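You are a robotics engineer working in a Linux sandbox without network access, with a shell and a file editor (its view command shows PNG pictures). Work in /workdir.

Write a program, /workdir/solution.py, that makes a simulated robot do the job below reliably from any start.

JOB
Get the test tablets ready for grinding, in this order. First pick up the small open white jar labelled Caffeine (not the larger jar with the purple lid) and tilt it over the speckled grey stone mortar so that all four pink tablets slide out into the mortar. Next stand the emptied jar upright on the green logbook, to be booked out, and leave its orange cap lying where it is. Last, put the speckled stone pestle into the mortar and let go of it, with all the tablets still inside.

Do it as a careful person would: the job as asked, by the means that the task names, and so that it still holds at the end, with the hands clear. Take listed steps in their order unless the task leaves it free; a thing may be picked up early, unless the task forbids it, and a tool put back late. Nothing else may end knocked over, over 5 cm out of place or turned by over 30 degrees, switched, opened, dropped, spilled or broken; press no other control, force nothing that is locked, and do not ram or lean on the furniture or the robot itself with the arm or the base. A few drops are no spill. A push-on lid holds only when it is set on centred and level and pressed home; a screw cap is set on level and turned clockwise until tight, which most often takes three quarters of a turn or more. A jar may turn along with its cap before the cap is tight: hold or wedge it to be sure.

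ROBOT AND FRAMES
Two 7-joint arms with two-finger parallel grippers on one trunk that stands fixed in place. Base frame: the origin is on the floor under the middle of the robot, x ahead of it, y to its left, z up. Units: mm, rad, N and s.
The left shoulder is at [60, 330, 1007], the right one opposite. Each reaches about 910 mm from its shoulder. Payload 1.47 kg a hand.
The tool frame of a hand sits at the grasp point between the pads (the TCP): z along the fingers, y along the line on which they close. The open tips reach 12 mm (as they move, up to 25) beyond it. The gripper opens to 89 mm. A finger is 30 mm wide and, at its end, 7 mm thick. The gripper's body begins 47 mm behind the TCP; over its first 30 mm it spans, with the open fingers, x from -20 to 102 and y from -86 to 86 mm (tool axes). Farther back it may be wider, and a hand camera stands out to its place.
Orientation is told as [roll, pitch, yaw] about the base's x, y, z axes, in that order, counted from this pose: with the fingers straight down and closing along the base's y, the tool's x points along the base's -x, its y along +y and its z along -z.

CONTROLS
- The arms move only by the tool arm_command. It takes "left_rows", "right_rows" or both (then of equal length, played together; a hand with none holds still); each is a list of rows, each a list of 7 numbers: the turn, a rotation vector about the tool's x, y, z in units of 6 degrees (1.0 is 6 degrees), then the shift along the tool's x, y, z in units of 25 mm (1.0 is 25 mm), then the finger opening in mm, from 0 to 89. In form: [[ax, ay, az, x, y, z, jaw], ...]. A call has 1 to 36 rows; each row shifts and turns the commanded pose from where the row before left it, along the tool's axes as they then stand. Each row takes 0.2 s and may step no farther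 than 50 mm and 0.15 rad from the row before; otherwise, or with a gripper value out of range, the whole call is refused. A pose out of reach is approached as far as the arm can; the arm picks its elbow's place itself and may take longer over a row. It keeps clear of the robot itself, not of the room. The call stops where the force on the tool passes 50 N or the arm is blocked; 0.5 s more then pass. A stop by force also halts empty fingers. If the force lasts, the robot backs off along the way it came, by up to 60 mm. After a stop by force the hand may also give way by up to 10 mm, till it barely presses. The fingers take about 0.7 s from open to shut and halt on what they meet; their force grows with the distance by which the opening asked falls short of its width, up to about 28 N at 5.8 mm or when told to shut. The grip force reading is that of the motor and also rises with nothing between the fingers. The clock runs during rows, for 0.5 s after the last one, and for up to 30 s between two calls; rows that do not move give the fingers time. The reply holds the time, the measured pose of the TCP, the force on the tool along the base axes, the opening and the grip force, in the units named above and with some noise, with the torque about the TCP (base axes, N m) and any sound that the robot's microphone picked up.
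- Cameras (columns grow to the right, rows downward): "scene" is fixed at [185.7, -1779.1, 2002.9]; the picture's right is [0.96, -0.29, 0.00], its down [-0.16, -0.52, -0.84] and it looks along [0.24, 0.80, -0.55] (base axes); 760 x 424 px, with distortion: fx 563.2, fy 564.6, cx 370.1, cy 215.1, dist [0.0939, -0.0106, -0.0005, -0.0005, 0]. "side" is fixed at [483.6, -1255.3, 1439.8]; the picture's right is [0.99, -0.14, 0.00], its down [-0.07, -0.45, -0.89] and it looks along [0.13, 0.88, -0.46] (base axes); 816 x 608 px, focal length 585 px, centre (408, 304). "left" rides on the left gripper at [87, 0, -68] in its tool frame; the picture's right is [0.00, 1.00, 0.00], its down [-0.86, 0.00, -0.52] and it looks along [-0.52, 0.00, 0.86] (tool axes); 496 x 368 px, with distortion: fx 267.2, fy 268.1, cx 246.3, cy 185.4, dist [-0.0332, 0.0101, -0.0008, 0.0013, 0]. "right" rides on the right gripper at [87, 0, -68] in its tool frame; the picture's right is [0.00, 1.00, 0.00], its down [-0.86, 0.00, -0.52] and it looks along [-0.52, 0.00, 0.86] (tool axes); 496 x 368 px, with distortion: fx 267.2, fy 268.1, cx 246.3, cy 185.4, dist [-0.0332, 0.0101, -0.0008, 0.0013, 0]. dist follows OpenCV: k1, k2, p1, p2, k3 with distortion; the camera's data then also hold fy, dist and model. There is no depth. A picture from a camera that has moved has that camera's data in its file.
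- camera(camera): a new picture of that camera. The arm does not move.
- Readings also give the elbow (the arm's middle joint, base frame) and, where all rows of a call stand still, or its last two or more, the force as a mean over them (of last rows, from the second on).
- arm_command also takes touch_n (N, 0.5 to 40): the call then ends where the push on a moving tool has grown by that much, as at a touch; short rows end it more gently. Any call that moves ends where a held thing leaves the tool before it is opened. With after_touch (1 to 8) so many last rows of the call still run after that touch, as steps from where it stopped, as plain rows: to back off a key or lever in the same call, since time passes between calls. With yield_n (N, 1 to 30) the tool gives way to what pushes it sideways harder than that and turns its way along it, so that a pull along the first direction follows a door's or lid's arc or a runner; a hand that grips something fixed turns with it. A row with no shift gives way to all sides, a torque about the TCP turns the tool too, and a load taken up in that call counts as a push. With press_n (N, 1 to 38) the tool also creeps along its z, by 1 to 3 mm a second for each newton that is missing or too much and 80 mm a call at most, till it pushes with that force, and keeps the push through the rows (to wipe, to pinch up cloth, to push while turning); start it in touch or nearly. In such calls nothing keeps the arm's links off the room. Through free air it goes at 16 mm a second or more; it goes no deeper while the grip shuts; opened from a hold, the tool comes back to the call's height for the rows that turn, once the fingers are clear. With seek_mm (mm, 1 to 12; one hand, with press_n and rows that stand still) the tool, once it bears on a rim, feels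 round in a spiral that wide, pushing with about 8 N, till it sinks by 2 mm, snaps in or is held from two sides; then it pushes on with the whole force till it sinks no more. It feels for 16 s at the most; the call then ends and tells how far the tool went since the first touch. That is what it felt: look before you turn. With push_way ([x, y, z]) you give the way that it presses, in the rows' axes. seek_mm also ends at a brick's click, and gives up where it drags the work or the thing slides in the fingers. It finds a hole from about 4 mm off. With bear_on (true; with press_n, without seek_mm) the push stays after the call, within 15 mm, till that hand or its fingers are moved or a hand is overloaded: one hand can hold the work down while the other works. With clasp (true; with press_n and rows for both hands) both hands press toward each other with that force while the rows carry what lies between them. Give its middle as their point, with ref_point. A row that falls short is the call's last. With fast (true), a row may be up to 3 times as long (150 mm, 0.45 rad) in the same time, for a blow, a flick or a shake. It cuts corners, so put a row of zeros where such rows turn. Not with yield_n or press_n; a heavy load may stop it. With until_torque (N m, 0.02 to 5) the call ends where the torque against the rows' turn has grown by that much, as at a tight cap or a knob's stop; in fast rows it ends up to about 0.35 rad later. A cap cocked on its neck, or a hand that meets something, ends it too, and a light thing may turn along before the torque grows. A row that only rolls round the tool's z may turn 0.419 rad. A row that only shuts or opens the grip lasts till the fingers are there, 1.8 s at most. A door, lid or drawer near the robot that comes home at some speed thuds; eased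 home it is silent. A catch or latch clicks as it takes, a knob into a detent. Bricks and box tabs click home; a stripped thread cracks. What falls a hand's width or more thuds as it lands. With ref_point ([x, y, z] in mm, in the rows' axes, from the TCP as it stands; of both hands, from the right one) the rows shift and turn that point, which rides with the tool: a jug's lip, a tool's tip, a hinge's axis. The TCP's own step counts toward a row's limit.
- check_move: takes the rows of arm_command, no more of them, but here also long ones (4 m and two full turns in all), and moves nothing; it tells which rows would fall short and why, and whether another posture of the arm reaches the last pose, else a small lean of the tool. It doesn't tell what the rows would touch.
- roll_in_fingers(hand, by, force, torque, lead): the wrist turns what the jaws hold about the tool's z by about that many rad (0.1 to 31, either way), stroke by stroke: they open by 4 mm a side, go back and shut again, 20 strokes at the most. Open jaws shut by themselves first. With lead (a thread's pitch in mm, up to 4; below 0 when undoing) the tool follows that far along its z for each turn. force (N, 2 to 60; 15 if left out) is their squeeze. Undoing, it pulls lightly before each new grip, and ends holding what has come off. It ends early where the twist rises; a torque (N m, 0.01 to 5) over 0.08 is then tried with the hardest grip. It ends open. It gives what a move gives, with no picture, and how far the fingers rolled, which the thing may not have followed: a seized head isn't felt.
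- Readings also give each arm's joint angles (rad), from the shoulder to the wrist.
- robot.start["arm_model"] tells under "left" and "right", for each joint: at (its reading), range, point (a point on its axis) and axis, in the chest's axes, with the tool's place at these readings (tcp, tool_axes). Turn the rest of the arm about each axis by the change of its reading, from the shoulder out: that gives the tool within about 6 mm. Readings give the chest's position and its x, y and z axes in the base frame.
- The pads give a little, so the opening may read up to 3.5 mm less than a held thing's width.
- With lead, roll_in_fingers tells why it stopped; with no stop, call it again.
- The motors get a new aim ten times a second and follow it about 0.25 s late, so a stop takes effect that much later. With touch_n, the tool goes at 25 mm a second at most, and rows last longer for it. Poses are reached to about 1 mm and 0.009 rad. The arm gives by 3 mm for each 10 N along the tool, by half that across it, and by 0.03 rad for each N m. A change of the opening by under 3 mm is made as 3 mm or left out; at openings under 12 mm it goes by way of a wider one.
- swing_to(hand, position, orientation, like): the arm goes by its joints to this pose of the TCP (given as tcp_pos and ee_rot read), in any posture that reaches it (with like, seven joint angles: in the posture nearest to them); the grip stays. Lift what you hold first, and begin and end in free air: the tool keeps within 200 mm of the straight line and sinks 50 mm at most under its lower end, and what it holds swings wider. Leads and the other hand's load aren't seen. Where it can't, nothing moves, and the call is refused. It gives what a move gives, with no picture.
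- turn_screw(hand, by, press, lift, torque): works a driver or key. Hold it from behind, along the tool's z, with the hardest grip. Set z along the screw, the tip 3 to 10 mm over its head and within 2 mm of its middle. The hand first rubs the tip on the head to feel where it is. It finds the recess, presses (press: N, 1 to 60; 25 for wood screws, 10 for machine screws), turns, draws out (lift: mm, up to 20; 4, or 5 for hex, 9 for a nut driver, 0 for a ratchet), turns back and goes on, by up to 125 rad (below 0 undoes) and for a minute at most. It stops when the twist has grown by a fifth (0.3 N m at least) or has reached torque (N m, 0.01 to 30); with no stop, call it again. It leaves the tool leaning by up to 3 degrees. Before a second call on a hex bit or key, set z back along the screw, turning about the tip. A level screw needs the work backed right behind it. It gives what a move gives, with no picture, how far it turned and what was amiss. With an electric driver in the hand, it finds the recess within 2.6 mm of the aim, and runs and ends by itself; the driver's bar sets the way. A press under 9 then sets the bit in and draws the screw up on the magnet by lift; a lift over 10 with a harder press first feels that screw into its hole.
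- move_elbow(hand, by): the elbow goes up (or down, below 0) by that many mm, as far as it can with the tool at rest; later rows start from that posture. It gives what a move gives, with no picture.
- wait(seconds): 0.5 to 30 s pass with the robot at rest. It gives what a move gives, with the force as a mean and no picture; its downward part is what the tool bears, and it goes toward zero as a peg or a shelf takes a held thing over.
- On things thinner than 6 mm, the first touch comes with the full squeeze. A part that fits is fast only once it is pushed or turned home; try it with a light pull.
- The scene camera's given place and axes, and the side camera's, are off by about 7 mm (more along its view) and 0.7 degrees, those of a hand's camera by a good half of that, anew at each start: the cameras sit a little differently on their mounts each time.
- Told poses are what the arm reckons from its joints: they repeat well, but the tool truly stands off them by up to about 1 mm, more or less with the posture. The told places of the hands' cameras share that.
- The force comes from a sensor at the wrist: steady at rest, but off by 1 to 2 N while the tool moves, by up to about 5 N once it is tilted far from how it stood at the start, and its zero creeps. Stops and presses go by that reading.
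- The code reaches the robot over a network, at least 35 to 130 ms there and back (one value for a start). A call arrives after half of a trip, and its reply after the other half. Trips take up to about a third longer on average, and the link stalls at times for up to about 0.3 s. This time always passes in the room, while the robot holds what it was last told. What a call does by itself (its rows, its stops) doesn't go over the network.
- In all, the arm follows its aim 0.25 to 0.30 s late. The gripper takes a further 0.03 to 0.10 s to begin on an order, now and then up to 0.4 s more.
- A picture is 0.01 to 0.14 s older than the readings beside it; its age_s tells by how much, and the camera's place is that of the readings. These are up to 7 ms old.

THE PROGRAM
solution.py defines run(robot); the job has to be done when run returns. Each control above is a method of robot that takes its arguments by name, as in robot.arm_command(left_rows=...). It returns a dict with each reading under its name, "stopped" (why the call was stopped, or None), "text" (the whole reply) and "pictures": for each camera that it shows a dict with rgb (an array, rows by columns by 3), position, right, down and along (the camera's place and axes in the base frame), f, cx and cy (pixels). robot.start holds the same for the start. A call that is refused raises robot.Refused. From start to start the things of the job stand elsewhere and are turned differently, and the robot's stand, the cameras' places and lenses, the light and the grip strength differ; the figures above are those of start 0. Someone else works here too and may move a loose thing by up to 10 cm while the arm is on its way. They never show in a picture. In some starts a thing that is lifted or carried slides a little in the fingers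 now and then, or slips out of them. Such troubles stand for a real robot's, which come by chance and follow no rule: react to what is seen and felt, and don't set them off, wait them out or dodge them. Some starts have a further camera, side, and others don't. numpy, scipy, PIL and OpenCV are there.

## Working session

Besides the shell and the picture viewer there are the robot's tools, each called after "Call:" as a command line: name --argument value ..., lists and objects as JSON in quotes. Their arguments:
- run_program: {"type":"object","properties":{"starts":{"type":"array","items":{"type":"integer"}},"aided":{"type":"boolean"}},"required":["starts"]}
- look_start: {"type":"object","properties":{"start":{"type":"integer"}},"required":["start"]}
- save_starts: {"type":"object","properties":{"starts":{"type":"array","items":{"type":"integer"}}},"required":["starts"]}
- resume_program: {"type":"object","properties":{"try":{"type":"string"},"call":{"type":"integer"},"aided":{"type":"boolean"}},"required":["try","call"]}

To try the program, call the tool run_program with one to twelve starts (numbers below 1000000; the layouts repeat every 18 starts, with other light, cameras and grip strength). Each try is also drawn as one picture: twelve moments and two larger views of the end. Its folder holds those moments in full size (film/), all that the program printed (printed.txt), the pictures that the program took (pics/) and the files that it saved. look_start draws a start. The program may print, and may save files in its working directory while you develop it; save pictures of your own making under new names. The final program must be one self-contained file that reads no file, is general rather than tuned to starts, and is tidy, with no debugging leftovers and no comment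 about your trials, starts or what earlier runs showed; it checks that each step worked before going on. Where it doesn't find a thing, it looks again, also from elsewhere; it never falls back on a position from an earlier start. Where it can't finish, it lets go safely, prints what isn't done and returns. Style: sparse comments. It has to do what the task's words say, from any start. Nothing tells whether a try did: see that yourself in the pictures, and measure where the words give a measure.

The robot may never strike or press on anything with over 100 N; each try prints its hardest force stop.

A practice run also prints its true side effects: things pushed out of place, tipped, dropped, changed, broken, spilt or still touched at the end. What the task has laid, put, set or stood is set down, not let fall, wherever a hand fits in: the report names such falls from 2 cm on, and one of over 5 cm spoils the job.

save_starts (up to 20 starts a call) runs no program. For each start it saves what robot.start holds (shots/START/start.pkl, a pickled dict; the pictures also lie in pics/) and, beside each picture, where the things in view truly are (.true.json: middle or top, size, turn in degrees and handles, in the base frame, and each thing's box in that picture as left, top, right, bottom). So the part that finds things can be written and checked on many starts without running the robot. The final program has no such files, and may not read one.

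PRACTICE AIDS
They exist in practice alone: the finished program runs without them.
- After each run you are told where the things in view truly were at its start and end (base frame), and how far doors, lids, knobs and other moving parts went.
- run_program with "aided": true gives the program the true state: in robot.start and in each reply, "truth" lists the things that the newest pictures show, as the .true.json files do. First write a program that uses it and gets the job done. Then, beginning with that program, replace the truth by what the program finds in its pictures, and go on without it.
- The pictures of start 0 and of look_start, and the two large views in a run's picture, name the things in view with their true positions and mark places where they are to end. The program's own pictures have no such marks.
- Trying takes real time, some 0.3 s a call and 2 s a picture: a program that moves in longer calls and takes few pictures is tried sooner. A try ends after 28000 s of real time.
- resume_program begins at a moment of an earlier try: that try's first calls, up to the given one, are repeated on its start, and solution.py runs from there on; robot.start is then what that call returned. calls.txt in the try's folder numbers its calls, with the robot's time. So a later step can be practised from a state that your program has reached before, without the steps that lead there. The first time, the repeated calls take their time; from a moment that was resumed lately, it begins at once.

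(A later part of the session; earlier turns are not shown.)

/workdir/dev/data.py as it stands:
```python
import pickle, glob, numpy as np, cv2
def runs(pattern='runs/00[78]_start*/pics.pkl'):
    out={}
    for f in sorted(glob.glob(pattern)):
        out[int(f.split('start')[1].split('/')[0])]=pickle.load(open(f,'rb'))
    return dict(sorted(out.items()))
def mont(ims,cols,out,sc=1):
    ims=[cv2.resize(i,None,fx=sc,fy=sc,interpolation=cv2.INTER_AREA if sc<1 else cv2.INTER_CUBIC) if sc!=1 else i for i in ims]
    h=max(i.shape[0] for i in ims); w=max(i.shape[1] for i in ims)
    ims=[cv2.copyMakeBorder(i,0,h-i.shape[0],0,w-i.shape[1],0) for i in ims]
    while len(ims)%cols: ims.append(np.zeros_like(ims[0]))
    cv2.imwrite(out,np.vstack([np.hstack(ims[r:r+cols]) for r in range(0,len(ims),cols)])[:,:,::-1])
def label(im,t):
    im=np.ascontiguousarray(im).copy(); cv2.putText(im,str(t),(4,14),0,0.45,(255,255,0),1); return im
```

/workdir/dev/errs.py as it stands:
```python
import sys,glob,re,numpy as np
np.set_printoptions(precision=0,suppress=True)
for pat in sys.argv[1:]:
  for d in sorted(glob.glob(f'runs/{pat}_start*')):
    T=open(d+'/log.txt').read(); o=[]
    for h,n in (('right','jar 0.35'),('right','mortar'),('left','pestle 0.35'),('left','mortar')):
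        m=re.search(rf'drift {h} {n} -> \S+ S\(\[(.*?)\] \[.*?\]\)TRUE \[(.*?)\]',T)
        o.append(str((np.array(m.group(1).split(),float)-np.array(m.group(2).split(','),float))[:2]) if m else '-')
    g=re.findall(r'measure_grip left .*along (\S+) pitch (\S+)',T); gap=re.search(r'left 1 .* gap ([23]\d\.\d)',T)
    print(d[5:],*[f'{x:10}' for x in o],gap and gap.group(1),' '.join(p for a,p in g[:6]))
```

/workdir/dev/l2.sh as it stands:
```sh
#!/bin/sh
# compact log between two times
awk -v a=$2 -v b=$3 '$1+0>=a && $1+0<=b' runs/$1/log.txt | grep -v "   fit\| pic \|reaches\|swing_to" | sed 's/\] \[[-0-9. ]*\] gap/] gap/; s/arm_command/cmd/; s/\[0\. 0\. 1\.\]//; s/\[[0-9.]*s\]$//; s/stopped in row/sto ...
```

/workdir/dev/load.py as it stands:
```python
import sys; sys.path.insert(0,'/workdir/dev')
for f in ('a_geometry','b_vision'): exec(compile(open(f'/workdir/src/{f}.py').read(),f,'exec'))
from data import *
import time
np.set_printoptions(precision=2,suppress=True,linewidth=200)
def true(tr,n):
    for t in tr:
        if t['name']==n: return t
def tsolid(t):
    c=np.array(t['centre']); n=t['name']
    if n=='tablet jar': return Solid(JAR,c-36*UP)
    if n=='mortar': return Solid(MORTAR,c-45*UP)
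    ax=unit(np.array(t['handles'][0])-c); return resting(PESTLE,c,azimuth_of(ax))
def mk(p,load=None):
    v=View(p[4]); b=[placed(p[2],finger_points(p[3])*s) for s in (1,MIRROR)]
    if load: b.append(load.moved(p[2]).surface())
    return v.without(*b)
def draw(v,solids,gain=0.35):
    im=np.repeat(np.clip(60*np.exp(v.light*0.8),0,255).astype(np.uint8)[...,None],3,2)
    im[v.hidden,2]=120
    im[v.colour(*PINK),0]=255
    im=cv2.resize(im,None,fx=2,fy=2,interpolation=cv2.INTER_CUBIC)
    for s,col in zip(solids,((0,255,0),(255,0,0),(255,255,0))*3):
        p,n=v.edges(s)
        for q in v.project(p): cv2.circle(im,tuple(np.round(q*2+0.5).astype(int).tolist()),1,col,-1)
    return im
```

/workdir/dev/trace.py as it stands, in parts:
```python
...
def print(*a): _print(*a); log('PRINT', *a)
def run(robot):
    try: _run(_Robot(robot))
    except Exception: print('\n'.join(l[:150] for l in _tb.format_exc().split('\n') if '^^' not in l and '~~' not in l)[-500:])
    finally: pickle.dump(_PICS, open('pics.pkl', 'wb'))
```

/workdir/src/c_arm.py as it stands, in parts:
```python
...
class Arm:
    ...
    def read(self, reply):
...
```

Call:
run_program --starts '[38,47,49,50,51,52,53,54,55,57]' --aided true

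```text
start 38: the program ran to its end; ended at 175 s after 95 calls; force stops 0; side effects: none; picture: runs/022_start38/film.png
truly, at the start (base frame, mm): tablet jar middle [577.0, -156.0, 886.0], turned 104.0 degrees; mortar middle [623.0, -19.0, 895.0], turned 113.0 degrees; tablet middle [579.0, -168.0, 857.0], turned 179.0 degrees; tablet middle [589.0, -154.0, 857.0], turned -141.0 degrees; sample logbook middle [645.0, -463.0, 856.0], turned 25.0 degrees; pestle middle [705.0, 169.0, 869.0], turned 95.0 degrees
truly, at the end (base frame, mm): tablet jar middle [645.0, -457.0, 899.0], turned 78.0 degrees; mortar middle [623.0, -19.0, 895.0], turned 113.0 degrees; tablet middle [616.0, 10.0, 877.0], turned -80.0 degrees; tablet middle [643.0, -9.0, 877.0], turned 4.0 degrees; tablet middle [611.0, -39.0, 877.0], turned -179.0 degrees; tablet middle [644.0, -24.0, 877.0], turned -71.0 degrees; sample logbook middle [645.0, -463.0, 856.0], turned 25.0 degrees; pestle middle [630.0, -47.0, 939.0], turned 101.0 degrees; bench towel middle [679.0, 628.0, 851.0], its own corners [[558.0, 779.0, 852.0], [567.0, 481.0, 852.0], [790.0, 481.0, 851.0], [782.0, 779.0, 851.0]], 100% lying open
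truly, parts that move: prep bench fifth drawer slides from 0 (shut) to 380 (open) mm: 0 at the start, 0 to 0 on the way, 0 at the end; prep bench fourth drawer slides from 0 (shut) to 380 (open) mm: 0 at the start, 0 to 0 on the way, 0 at the end
Done.

start 47: the program ran to its end; ended at 191 s after 118 calls; force stops 0; side effects: none; picture: runs/022_start47/film.png
truly, at the start (base frame, mm): tablet jar middle [814.0, -438.0, 886.0], turned -114.0 degrees; mortar middle [672.0, -14.0, 895.0], turned -177.0 degrees; tablet middle [820.0, -427.0, 857.0], turned -39.0 degrees; tablet middle [803.0, -432.0, 857.0], turned 1.0 degrees; sample logbook middle [636.0, -528.0, 856.0], turned -172.0 degrees; pestle middle [641.0, 232.0, 869.0], turned -122.0 degrees
truly, at the end (base frame, mm): tablet jar middle [635.0, -525.0, 899.0], turned -110.0 degrees; mortar middle [672.0, -14.0, 895.0], turned -177.0 degrees; tablet middle [698.0, -14.0, 880.0], turned -22.0 degrees; tablet middle [695.0, 3.0, 877.0], turned 115.0 degrees; sample logbook middle [636.0, -528.0, 856.0], turned -172.0 degrees; pestle middle [682.0, -31.0, 936.0], turned 117.0 degrees
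Done.

start 49: the program ran to its end; ended at 200 s after 114 calls; force stops 0; side effects: none; picture: runs/022_start49/film.png
truly, at the start (base frame, mm): tablet jar middle [848.0, -276.0, 886.0], turned 136.0 degrees; mortar middle [646.0, -23.0, 895.0], turned 82.0 degrees; sample logbook middle [642.0, -513.0, 856.0], turned -97.0 degrees; pestle middle [695.0, 137.0, 869.0], turned -122.0 degrees
truly, at the end (base frame, mm): tablet jar middle [640.0, -512.0, 899.0], turned 145.0 degrees; mortar middle [646.0, -23.0, 895.0], turned 82.0 degrees; tablet middle [668.0, -3.0, 877.0], turned -100.0 degrees; tablet middle [668.0, -40.0, 877.0], turned 175.0 degrees; tablet middle [668.0, -18.0, 877.0], turned 94.0 degrees; sample logbook middle [642.0, -513.0, 856.0], turned -97.0 degrees; pestle middle [652.0, -44.0, 935.0], turned 109.0 degrees
Done.

start 50: the program ran to its end; ended at 186 s after 102 calls; force stops 0; side effects: none; picture: runs/022_start50/film.png
truly, at the start (base frame, mm): tablet jar middle [574.0, -242.0, 886.0], turned -156.0 degrees; mortar middle [671.0, -46.0, 895.0], turned 6.0 degrees; tablet middle [562.0, -246.0, 857.0], turned -161.0 degrees; tablet middle [578.0, -254.0, 857.0], turned -121.0 degrees; tablet middle [570.0, -230.0, 857.0], turned -41.0 degrees; sample logbook middle [639.0, -468.0, 856.0], turned -21.0 degrees; pestle middle [631.0, 161.0, 869.0], turned -73.0 degrees
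truly, at the end (base frame, mm): tablet jar middle [640.0, -464.0, 899.0], turned 175.0 degrees; mortar middle [671.0, -46.0, 895.0], turned 6.0 degrees; tablet middle [650.0, -61.0, 877.0], turned 174.0 degrees; tablet middle [693.0, -43.0, 877.0], turned 72.0 degrees; sample logbook middle [639.0, -468.0, 856.0], turned -21.0 degrees; pestle middle [685.0, -60.0, 934.0], turned 123.0 degrees; bench towel middle [679.0, 628.0, 851.0], its own corners [[558.0, 779.0, 852.0], [567.0, 481.0, 852.0], [790.0, 481.0, 851.0], [782.0, 779.0, 851.0]], 100% lying open
truly, parts that move: prep bench fifth drawer slides from 0 (shut) to 380 (open) mm: 0 at the start, 0 to 0 on the way, 0 at the end; prep bench fourth drawer slides from 0 (shut) to 380 (open) mm: 0 at the start, 0 to 0 on the way, 0 at the end; prep bench sixth top drawer slides from 0 (shut) to 380 (open) mm: 0 at the start, 0 to 0 on the way, 0 at the end
Done.

start 51: the program ran to its end; ended at 300 s after 164 calls; force stops 0; side effects: none; picture: runs/022_start51/film.png
truly, at the start (base frame, mm): tablet jar middle [662.0, -150.0, 886.0], turned 76.0 degrees; mortar middle [552.0, -19.0, 895.0], turned 4.0 degrees; sample logbook middle [587.0, -581.0, 856.0], turned -104.0 degrees; pestle middle [644.0, 98.0, 869.0], turned 10.0 degrees
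truly, at the end (base frame, mm): tablet jar middle [580.0, -586.0, 899.0], turned 53.0 degrees; mortar middle [552.0, -19.0, 895.0], turned 4.0 degrees; tablet middle [567.0, -44.0, 877.0], turned 63.0 degrees; tablet middle [547.0, 9.0, 877.0], turned 153.0 degrees; tablet middle [579.0, -11.0, 877.0], turned 20.0 degrees; sample logbook middle [587.0, -581.0, 856.0], turned -104.0 degrees; pestle middle [548.0, -48.0, 939.0], turned 78.0 degrees; bench towel middle [629.0, 678.0, 851.0], its own corners [[508.0, 829.0, 852.0], [517.0, 531.0, 852.0], [740.0, 531.0, 851.0], [732.0, 829.0, 851.0]], 100% lying open
truly, parts that move: prep bench sixth medium drawer slides from 0 (shut) to 380 (open) mm: 0 at the start, 0 to 0 on the way, 0 at the end
Setback: the load slipped out of the fingers.
Done.

start 52: the program ran to its end; ended at 312 s after 175 calls; force stops 0; side effects: none; picture: runs/022_start52/film.png
truly, at the start (base frame, mm): tablet jar middle [826.0, -95.0, 886.0], turned 138.0 degrees; mortar middle [659.0, -17.0, 895.0], turned -165.0 degrees; tablet middle [817.0, -86.0, 857.0], turned 133.0 degrees; tablet middle [817.0, -104.0, 857.0], turned 173.0 degrees; tablet middle [835.0, -104.0, 857.0], turned -147.0 degrees; tablet middle [835.0, -87.0, 857.0], turned -107.0 degrees; sample logbook middle [634.0, -440.0, 856.0], turned -171.0 degrees; pestle middle [671.0, 189.0, 869.0], turned -173.0 degrees
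truly, at the end (base frame, mm): tablet jar middle [632.0, -439.0, 899.0], turned 175.0 degrees; mortar middle [659.0, -17.0, 895.0], turned -165.0 degrees; tablet middle [667.0, 12.0, 877.0], turned 103.0 degrees; tablet middle [642.0, -29.0, 877.0], turned 72.0 degrees; tablet middle [634.0, -17.0, 877.0], turned 142.0 degrees; sample logbook middle [634.0, -440.0, 856.0], turned -171.0 degrees; pestle middle [670.0, -42.0, 938.0], turned 111.0 degrees
truly, parts that move: prep bench fifth drawer slides from 0 (shut) to 380 (open) mm: 0 at the start, 0 to 0 on the way, 0 at the end; prep bench fourth drawer slides from 0 (shut) to 380 (open) mm: 0 at the start, 0 to 0 on the way, 0 at the end; prep bench sixth top drawer slides from 0 (shut) to 380 (open) mm: 0 at the start, 0 to 0 on the way, 0 at the end
Setback: the jar is held too badly to pour from.
Setback: the load slipped down and has landed.
Done.

start 53: the program ran to its end; ended at 197 s after 120 calls; force stops 0; side effects: none; picture: runs/022_start53/film.png
truly, at the start (base frame, mm): tablet jar middle [692.0, -5.0, 886.0], turned -95.0 degrees; mortar middle [571.0, 146.0, 895.0], turned 49.0 degrees; sample logbook middle [701.0, -378.0, 856.0], turned 5.0 degrees; pestle middle [567.0, 310.0, 869.0], turned 16.0 degrees
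truly, at the end (base frame, mm): tablet jar middle [704.0, -374.0, 899.0], turned -124.0 degrees; mortar middle [571.0, 146.0, 895.0], turned 49.0 degrees; tablet middle [588.0, 170.0, 877.0], turned 126.0 degrees; tablet middle [572.0, 175.0, 877.0], turned 54.0 degrees; tablet middle [556.0, 125.0, 880.0], turned 139.0 degrees; sample logbook middle [701.0, -378.0, 856.0], turned 5.0 degrees; pestle middle [573.0, 117.0, 939.0], turned 93.0 degrees; bench towel middle [629.0, 678.0, 851.0], its own corners [[508.0, 829.0, 852.0], [517.0, 531.0, 852.0], [740.0, 531.0, 851.0], [732.0, 829.0, 851.0]], 100% lying open
truly, parts that move: prep bench fifth drawer slides from 0 (shut) to 380 (open) mm: 0 at the start, 0 to 0 on the way, 0 at the end; prep bench fourth drawer slides from 0 (shut) to 380 (open) mm: 0 at the start, 0 to 0 on the way, 0 at the end; prep bench sixth top drawer slides from 0 (shut) to 380 (open) mm: 0 at the start, 0 to 0 on the way, 0 at the end; prep bench third top drawer slides from 0 (shut) to 380 (open) mm: 0 at the start, 0 to 0 on the way, 0 at the end
Done.

start 54: the program ran to its end; ended at 193 s after 120 calls; force stops 0; side effects: none; picture: runs/022_start54/film.png
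truly, at the start (base frame, mm): tablet jar middle [595.0, -288.0, 886.0], turned 120.0 degrees; mortar middle [718.0, -57.0, 895.0], turned -176.0 degrees; sample logbook middle [627.0, -675.0, 856.0], turned 24.0 degrees; pestle middle [632.0, 362.0, 869.0], turned 6.0 degrees
truly, at the end (base frame, mm): tablet jar middle [631.0, -668.0, 899.0], turned 93.0 degrees; mortar middle [718.0, -57.0, 895.0], turned -176.0 degrees; tablet middle [694.0, -64.0, 877.0], turned -103.0 degrees; tablet middle [692.0, -41.0, 877.0], turned -143.0 degrees; tablet middle [710.0, -84.0, 877.0], turned -81.0 degrees; sample logbook middle [627.0, -675.0, 856.0], turned 24.0 degrees; pestle middle [742.0, -65.0, 937.0], turned 151.0 degrees; bench towel middle [679.0, 628.0, 851.0], its own corners [[558.0, 779.0, 852.0], [567.0, 481.0, 852.0], [790.0, 481.0, 851.0], [782.0, 779.0, 851.0]], 100% lying open
truly, parts that move: prep bench fifth drawer slides from 0 (shut) to 380 (open) mm: 0 at the start, 0 to 0 on the way, 0 at the end; prep bench fourth drawer slides from 0 (shut) to 380 (open) mm: 0 at the start, 0 to 0 on the way, 0 at the end; prep bench sixth top drawer slides from 0 (shut) to 380 (open) mm: 0 at the start, 0 to 0 on the way, 0 at the end; prep bench sixth medium drawer slides from 0 (shut) to 380 (open) mm: 0 at the start, 0 to 0 on the way, 0 at the end; prep bench third top drawer slides from 0 (shut) to 380 (open) mm: 0 at the start, 0 to 0 on the way, 0 at the end
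Done.

start 55: the program ran to its end; ended at 180 s after 101 calls; force stops 0; side effects: none; picture: runs/022_start55/film.png
truly, at the start (base frame, mm): tablet jar middle [668.0, -172.0, 886.0], turned 11.0 degrees; mortar middle [647.0, 0.0, 895.0], turned 55.0 degrees; tablet middle [656.0, -173.0, 857.0], turned 86.0 degrees; tablet middle [669.0, -185.0, 857.0], turned 126.0 degrees; sample logbook middle [616.0, -503.0, 856.0], turned 170.0 degrees; pestle middle [728.0, 268.0, 869.0], turned 159.0 degrees
truly, at the end (base frame, mm): tablet jar middle [610.0, -501.0, 899.0], turned -2.0 degrees; mortar middle [647.0, 0.0, 895.0], turned 55.0 degrees; tablet middle [666.0, -12.0, 877.0], turned 82.0 degrees; tablet middle [672.0, 10.0, 882.0], turned -160.0 degrees; tablet middle [664.0, 24.0, 881.0], turned -97.0 degrees; sample logbook middle [616.0, -503.0, 856.0], turned 170.0 degrees; pestle middle [656.0, -27.0, 938.0], turned 105.0 degrees
Done.

start 57: the program ran to its end; ended at 233 s after 129 calls; force stops 0; side effects: none; picture: runs/022_start57/film.png
truly, at the start (base frame, mm): tablet jar middle [538.0, -191.0, 886.0], turned -46.0 degrees; mortar middle [550.0, 25.0, 895.0], turned 10.0 degrees; sample logbook middle [592.0, -378.0, 856.0], turned 88.0 degrees; pestle middle [530.0, 360.0, 869.0], turned -87.0 degrees
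truly, at the end (base frame, mm): tablet jar middle [593.0, -378.0, 899.0], turned -65.0 degrees; mortar middle [550.0, 25.0, 895.0], turned 10.0 degrees; tablet middle [569.0, 49.0, 877.0], turned 75.0 degrees; tablet middle [524.0, 22.0, 877.0], turned -160.0 degrees; sample logbook middle [592.0, -378.0, 856.0], turned 88.0 degrees; pestle middle [546.0, -1.0, 938.0], turned 75.0 degrees; bench towel middle [629.0, 678.0, 851.0], its own corners [[508.0, 829.0, 852.0], [517.0, 531.0, 852.0], [740.0, 531.0, 851.0], [732.0, 829.0, 851.0]], 100% lying open
truly, parts that move: prep bench fifth drawer slides from 0 (shut) to 380 (open) mm: 0 at the start, 0 to 0 on the way, 0 at the end; prep bench fourth drawer slides from 0 (shut) to 380 (open) mm: 0 at the start, 0 to 0 on the way, 0 at the end; prep bench sixth top drawer slides from 0 (shut) to 380 (open) mm: 0 at the start, 0 to 0 on the way, 0 at the end
Setback: the load slipped out of the fingers.
Done.
```

```bash
cd /workdir && python3 dev/errs.py 021 022 | sed 's/  */ /g'; grep -h misplacement runs/022*/log.txt | sed 's/.*-> //; s/\[[0-9.]*s\]//; s/  */ /g' | tr '\n' ' '; echo; for s in 51 52 57; do echo "== $s"; t=$(grep "PRINT Setback: the load" runs/022_start$s/log.txt | head -1 | awk '{print $1}'); dev/l2.sh 022_start$s $(echo "$t-7" | bc) $t | grep -v rate | tail -5; grep " survey " runs/022_start$s/log.txt | grep -e "->" | tail -1 | sed 's/.*mortar \[/[/; s/  */ /g' | cut -c1-130; done
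```

```text
021_start44 [-1. 1.] [-2. -3.] [-1. 2.] [0. 1.] 28.7 8 8 8 8
022_start38 [ 0. -1.] [-1. -2.] [-1. 0.] [1. 0.] 28.5 -10 -10 -10 -10
022_start47 [0. 0.] [ 1. -1.] [-1. -1.] [2. 2.] 28.3 -0 -0 -0 -0
022_start49 [0. 0.] [-2. 1.] [-1. -4.] [2. 3.] 29.5 -10 -10 -10 -10
022_start50 [0. 0.] [-2. 1.] [-1. -1.] [3. 3.] 28.8 8 10 10 3 3
022_start51 [2. 0.] [3. 1.] [2. 0.] [2. 0.] 28.8 1 8 8 8 8
022_start52 [0. 0.] [1. 0.] [-2. 0.] [3. 0.] 29.2 -10 -10 -10 -10 -13
022_start53 [0. 0.] [0. 2.] [4. 2.] [0. 1.] 29.3 8 8 8 8
022_start54 [ 0. -1.] [ 1. -1.] [ 2. -1.] [ 1. -1.] 28.8 8 8 8 8
022_start55 [-1. 0.] [-2. -1.] [-2. 1.] [2. 1.] 28.8 -10 -10 -10 -10
022_start57 [0. 0.] [0. 1.] [ 0. -1.] [4. 1.] 28.3 8 8 8 8 7
[-3.5 1.3 3. ]  [-3.7 2.9 0.5]  [-5.9 7.4 1.1]  [4. 2.4 4. ]  [-2.7 3.5 5.6]  [ 0. 1.3 -1.8]  [-4.3 1.1 10.7]  [-2.7 0.8 -0.5]  [-1.6 6.4 2.9]  [-6.7 -2.7 -0.5]  [ 0.5 1.3 -4.5]  [-3.2 1.3 5.7]  [-5.1 1.6 11.2]  [-5.3 0.5 8.2]  [-0.5 0.5 12.8]  [ 2.7 0. -2.7]  [ 3.5 -3.2 -0.8]  [-3.2 -4.3 1.8]  [-5.6 0.2 14.9]  [-1.9 -0.3 3. ]  
== 51
[554. -16. 895.] jar [ 576. -589. 886.] pestle [620. 124. 867.][-0.9 -0.3 -0. ] edge 582.0 book None [28.3s]
== 52
[662. -18. 895.] jar [ 622. -138. 886.] pestle [668. 190. 867.][ 1. 0.1 -0. ] edge 550.0 book [ 634. -440. 863.] [14.0s]
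== 57
[552. 23. 895.] jar [ 592. -379. 899.] pestle [534. 362. 867.][-0. 1. -0.] edge 502.0 book [ 594. -376. 863.] [14.1s]bash: bc: command not found
bash: bc: command not found
bash: bc: command not found
```

```bash
cd /workdir && cat > dev/ev.py <<'E'
import sys,subprocess,re
for d in sys.argv[1:]:
    L=subprocess.run(['dev/l2.sh',d,'0','1e9','400'],capture_output=True,text=True).stdout.split('\n'); L=[l for l in L if ' rate ' not in l]
    print('==',d); n=0
    for i,l in enumerate(L):
        if 'PRINT Setback' in l and n<3:
            n+=1; print('\n'.join(x[:125] for x in L[i-3:i+1]))
        elif ' survey ' in l and n: print(re.sub(r'big jar.*?mortar','mortar',l)[:170])
E
python3 dev/ev.py 022_start51 022_start52 022_start57; grep -c "pic .* survey$" runs/022_start51/log.txt; python3 - <<'E'
exec(open('/workdir/dev/load.py').read())
P=pickle.load(open('runs/022_start51/pics.pkl','rb')); ks=[i for i,p in enumerate(P) if p[0]=='survey']; print(ks)
mont([label(P[i][4]['rgb'],i) for i in ks[7:]],5,'v/a.png',0.5)
E
```

```text
== 022_start51
 187.2 #110 cmd L 2 [640 95 893.] gap 28.0 F [0.5, 0.2, -3.1] 
 187.2 grip L along 63 pitch 1 rise -1 mid [648 96 880.]  TRUE [648, 96, 882.0] 1 
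 193.4 #113 cmd L 24 [590 133 924.] gap 0.0 F [0.1, 0.2, 0.2] stop 6 (left hand): the held thing left the tool; the commanded
 193.4 PRINT Setback: the load slipped out of the fingers.
 240.4 survey mortar [554 -16 895.] jar [ 576 -589 886.] pestle [620 124 867.][-0.9 -0.3 -0 ] edge 582.0 book None 
== 022_start52
 51.4 #27 cmd R 1 [828 -96 884.] gap 51.6 F [0.7, 0.6, -0.3] 
 52.8 #29 cmd R 3 [827 -95 900.] gap 51.6 F [0.9, 0.6, -0.9] 
 52.8 grip R along 37 pitch 56 rise 89 mid [825 -94 899.]  TRUE [826, -95, 902.0] 0 
 52.8 PRINT Setback: the jar is held too badly to pour from.
 88.2 survey mortar [662 -18 895.] jar [ 659 -215 886.] pestle [668 190 867.][ 1 0.1 -0 ] edge 550.0 book [ 634 -440 863.] 
 124.7 #74 cmd R 7 [ 620 -138 900.] gap 51.3 F [1.1, 1.3, 3.1] 
 124.7 grip R along 53 pitch 25 rise 90 mid [ 621 -138 882.]  TRUE [620, -139, 886.0] 0 
 127.2 #76 cmd R 1 [ 619 -136 900.] gap 69.7 F [0.9, 1.3, 0.6] 
 127.2 PRINT Setback: the load slipped down and has landed.
 145.2 survey mortar [662 -18 895.] jar [ 622 -138 886.] pestle [668 190 867.][ 1 0.1 -0 ] edge 550.0 book [ 634 -440 863.] 
== 022_start57
 145.2 #85 cmd L 2 [529 368 894.] gap 28.3 F [-0.1, -0.2, -3.6] 
 145.2 grip L along 65 pitch 8 rise -2 mid [529 358 882.]  TRUE [529, 360, 885.0] 1 
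 150.6 #88 cmd L 36 [553 354 918.] gap 0.0 F [-0.2, -0.3, -0.1] stop 5 (left hand): the held thing left the tool; the command
 150.6 PRINT Setback: the load slipped out of the fingers.
 170.9 survey mortar [552 23 895.] jar [ 592 -379 899.] pestle [534 362 867.][-0 1 -0.] edge 502.0 book [ 594 -376 863.] 
22
[0, 1, 2, 3, 4, 5, 6, 7, 8, 9, 10, 11, 46, 47, 48, 49, 50, 51, 52, 53, 54, 55]
```

View /workdir/v/a.png

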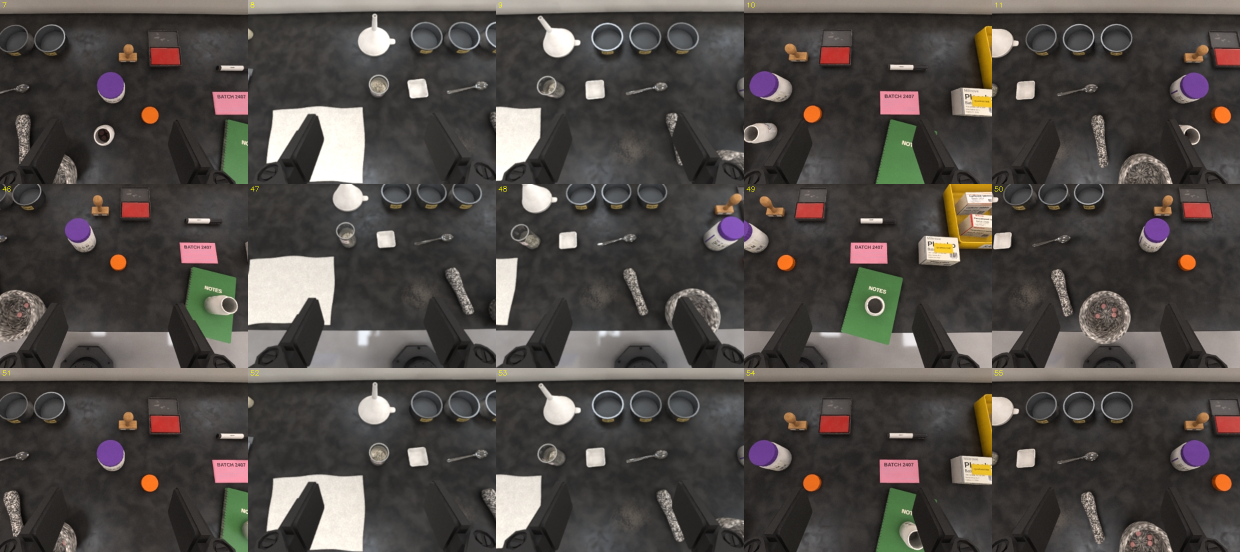

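```bash
cd /workdir && ls . src dev && wc -l src/* && cat src/a_geometry.py
```

```text
.:
__pycache__
build.sh
dev
pics
runs
shots
solution.py
src
start0
v

dev:
a_old.py
c1.py
c2.py
c3.py
c4.py
c5.py
c6.py
c7.py
c_old.py
d1.py
data.py
e1.py
e2.py
e3.py
e4.py
ed.py
errs.py
ev.py
fake.py
geo.py
job_aided.py
k1.py
kin0.py
l2.sh
lg.sh
lib0.py
load.py
mont.py
s1.py
s2.py
s3.py
s4.py
slips.py
src_v16
sum.py
trace.py
w1.py
w2.py
w3.py

src:
a_geometry.py
b_vision.py
c_arm.py
d_job.py
  167 src/a_geometry.py
  340 src/b_vision.py
  197 src/c_arm.py
  405 src/d_job.py
 1109 total
"""Pours the tablets into the mortar, stands the jar on the logbook and puts the pestle in the mortar."""
from copy import copy
from itertools import product

import cv2
import numpy as np
from scipy import ndimage
from scipy.spatial.transform import Rotation

rad = np.radians
UP = np.array([0.0, 0.0, 1.0])
MIRROR = np.array([1, -1, 1])
FINGERS_DOWN = np.diag([-1.0, 1.0, -1.0])
LENS = np.array([87.0, 0.0, -68.0])
# Outline of an open finger as the hand's camera sees it, in the tool frame.
FINGER = np.array([(-15, 44.5, -25), (-15, 44.5, 12), (15, 44.5, 12), (15, 50, 12), (15, 51.5, -8), (15, 51.5, -34)])

BENCH = 850.0
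CRUISE = BENCH + 250
# Room left under a load, should it slide down in the fingers.
SAG = 28.0
BOOK_SIZE, BOOK_TOP = np.array([155.0, 210.0]), BENCH + 13
TABLETS, TABLET_RADIUS = 4, 7.5

# Round things, as (place along the axis, radius).
JAR = np.array([(0, 23), (5, 27), (50, 27), (60, 22.5), (72, 22.5)], float)
MORTAR = np.array([(0, 40), (14, 38), (32, 53), (50, 61), (70, 64), (90, 64)], float)
PESTLE = np.array([(-19.5, 5), (-14, 13.5), (-6, 18.5), (5, 19.5), (30, 16.5), (56, 13.5), (125, 13.5), (131, 9)], float)
BIG_JAR = np.array([(0, 40), (85, 40)], float)
CAP = np.array([(0, 26), (16, 26)], float)
JAR_HEIGHT, JAR_BORE, JAR_FLOOR = 72.0, 19.5, (4.0, 24.0)
MORTAR_HEIGHT, MORTAR_BORE, MORTAR_FLOOR = 90.0, 52.0, 24.0
PESTLE_DROOP, PESTLE_LEAN, PESTLE_SEAT = rad(-2.5), rad(45), 47.0


class Setback(Exception):
    """A step did not work out and may be tried again."""


def unit(v):
    return v / np.maximum(np.linalg.norm(v, axis=-1, keepdims=True), 1e-9)


def turn(vector):
    return Rotation.from_rotvec(vector).as_matrix()


def rotvec(matrix):
    return Rotation.from_matrix(matrix).as_rotvec()


def heading(azimuth, rise=0.0):
    return np.array([np.cos(azimuth) * np.cos(rise), np.sin(azimuth) * np.cos(rise), np.sin(rise)])


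def azimuth_of(vector):
    return np.arctan2(vector[1], vector[0])


def tool_axes(azimuth, pitch, roll=0.0):
    """Fingers toward azimuth and pitch below level; without roll the camera is on top."""
    z, x = heading(azimuth, -pitch), heading(azimuth, np.pi / 2 - pitch)
    return np.column_stack([x, np.cross(z, x), z]) @ turn([0, 0, roll])


def pose(position, axes=np.eye(3)):
    position = np.asarray(position, float)
    result = np.tile(np.eye(4), position.shape[:-1] + (1, 1))
    result[..., :3, :3], result[..., :3, 3] = axes, position
    return result


def shifted(start, by):
    return pose(start[..., :3, 3] + by, start[..., :3, :3])


def placed(frame, points):
    return points @ np.swapaxes(frame[..., :3, :3], -1, -2) + frame[..., None, :3, 3]


def between(a, b, count):
    steps = np.arange(1, count + 1)[:, None] / count
    axes = a[:3, :3] @ turn(steps * rotvec(a[:3, :3].T @ b[:3, :3]))
    return list(pose(a[:3, 3] + steps * (b[:3, 3] - a[:3, 3]), axes))


def box(*values):
    return np.array(list(product(*values)), float)


class Solid:
    """A round thing: its profile, the point from which the profile counts, and its axis."""

    def __init__(self, profile, origin, axis=UP):
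        self.profile, self.origin, self.axis = profile, np.array(origin, float), unit(np.array(axis, float))
        self.ends = profile[[0, -1], 0]
        self.middle = self.at(self.ends.mean())
        self.upright = self.axis[2] > 0.9

    def at(self, along):
        return self.origin + along * self.axis

    def radius(self, along):
        return np.interp(along, *self.profile.T)

    def moved(self, frame):
        return Solid(self.profile, placed(frame, self.origin[None])[0], frame[:3, :3] @ self.axis)

    def ring(self, along, radius, count=24):
        first = unit(np.cross(self.axis, np.eye(3)[np.argmin(np.abs(self.axis))]))
        angles = np.arange(count)[:, None] * 2 * np.pi / count
        return self.at(along) + radius * (np.cos(angles) * first + np.sin(angles) * np.cross(self.axis, first))

    def surface(self, count=12, spacing=25):
        places = np.union1d(self.profile[:, 0], np.arange(*self.ends, spacing))
        return np.vstack([self.ring(along, self.radius(along), count) for along in places])

    def posts(self):
        """Upright cylinders (x, y, radius, top) that cover it."""
        if self.upright:
            return [(*self.origin[:2], self.profile[:, 1].max(), self.at(self.ends[1])[2])]
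        return [(*self.at(along)[:2], self.radius(along), self.at(along)[2] + self.radius(along))
                for along in np.linspace(*self.ends, 8)]


def resting(profile, middle=(0, 0), azimuth=None, floor=BENCH):
    """The thing on a level top, upright or lying with its axis toward azimuth."""
    if azimuth is None:
        return Solid(profile, [*middle[:2], floor])
    axis = heading(azimuth, PESTLE_DROOP if profile is PESTLE else 0)
    return Solid(profile, [*(middle[:2] - axis[:2] * profile[[0, -1], 0].mean()), floor + profile[:, 1].max()], axis)


def finger_points(jaw):
    tip, half, knuckle = 24 - 12 * (jaw / 89) ** 2.5, jaw / 2, 52 + 0.41 * jaw
    return np.vstack([box((-15, 0, 15), (half, half + 7), (tip, tip - 20, tip - 40)),
                      box((-10, 10), (half + 16,), (tip - 9, tip - 40)),
                      box((-12, 12), ((knuckle + half + 16) / 2,), (tip - 57,)),
                      box((-12, 12), (knuckle,), (tip - 70, tip - 88))])


def hand_points(jaw):
    """Points on the outside of the hand and its camera, in the tool frame."""
    parts = [finger_points(jaw), box((-58,), (0, 18), (-85, -104, -123)), [(65, 5, -102), (50, 5, -112)]]
    for z, x in ((-50, 25), (-85, 30), (-120, 35), (-155, 38)):
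        parts += [box((-x, x), (0, 22, 42), (z,)), [(0, 51, z)]]
    parts += [box((x,), (0, 13), (z,)) for x, z in ((98, -68), (110, -89), (77, -81), (89, -101))]
    points = np.vstack(parts)
    return np.unique(np.vstack([points, points * MIRROR]), axis=0)


def beside(points, posts):
    return np.hypot(points[..., None, 0] - posts[:, 0], points[..., None, 1] - posts[:, 1]) - posts[:, 2]


def clearance(points, posts):
    """Distance of each point from the nearest post."""
    side, over = beside(points, posts), points[..., None, 2] - posts[:, 3]
    return (np.hypot(np.maximum(side, 0), np.maximum(over, 0)) + np.minimum(np.maximum(side, over), 0)).min(-1)


def shortfall(points, posts, margin):
    """How far each set of points has to rise to keep the margin from the posts."""
    limit = posts[:, 3] + margin - 8 * np.maximum(beside(points, posts) - margin, 0)
    return (limit.max(-1) - points[..., 2]).max(-1)
```

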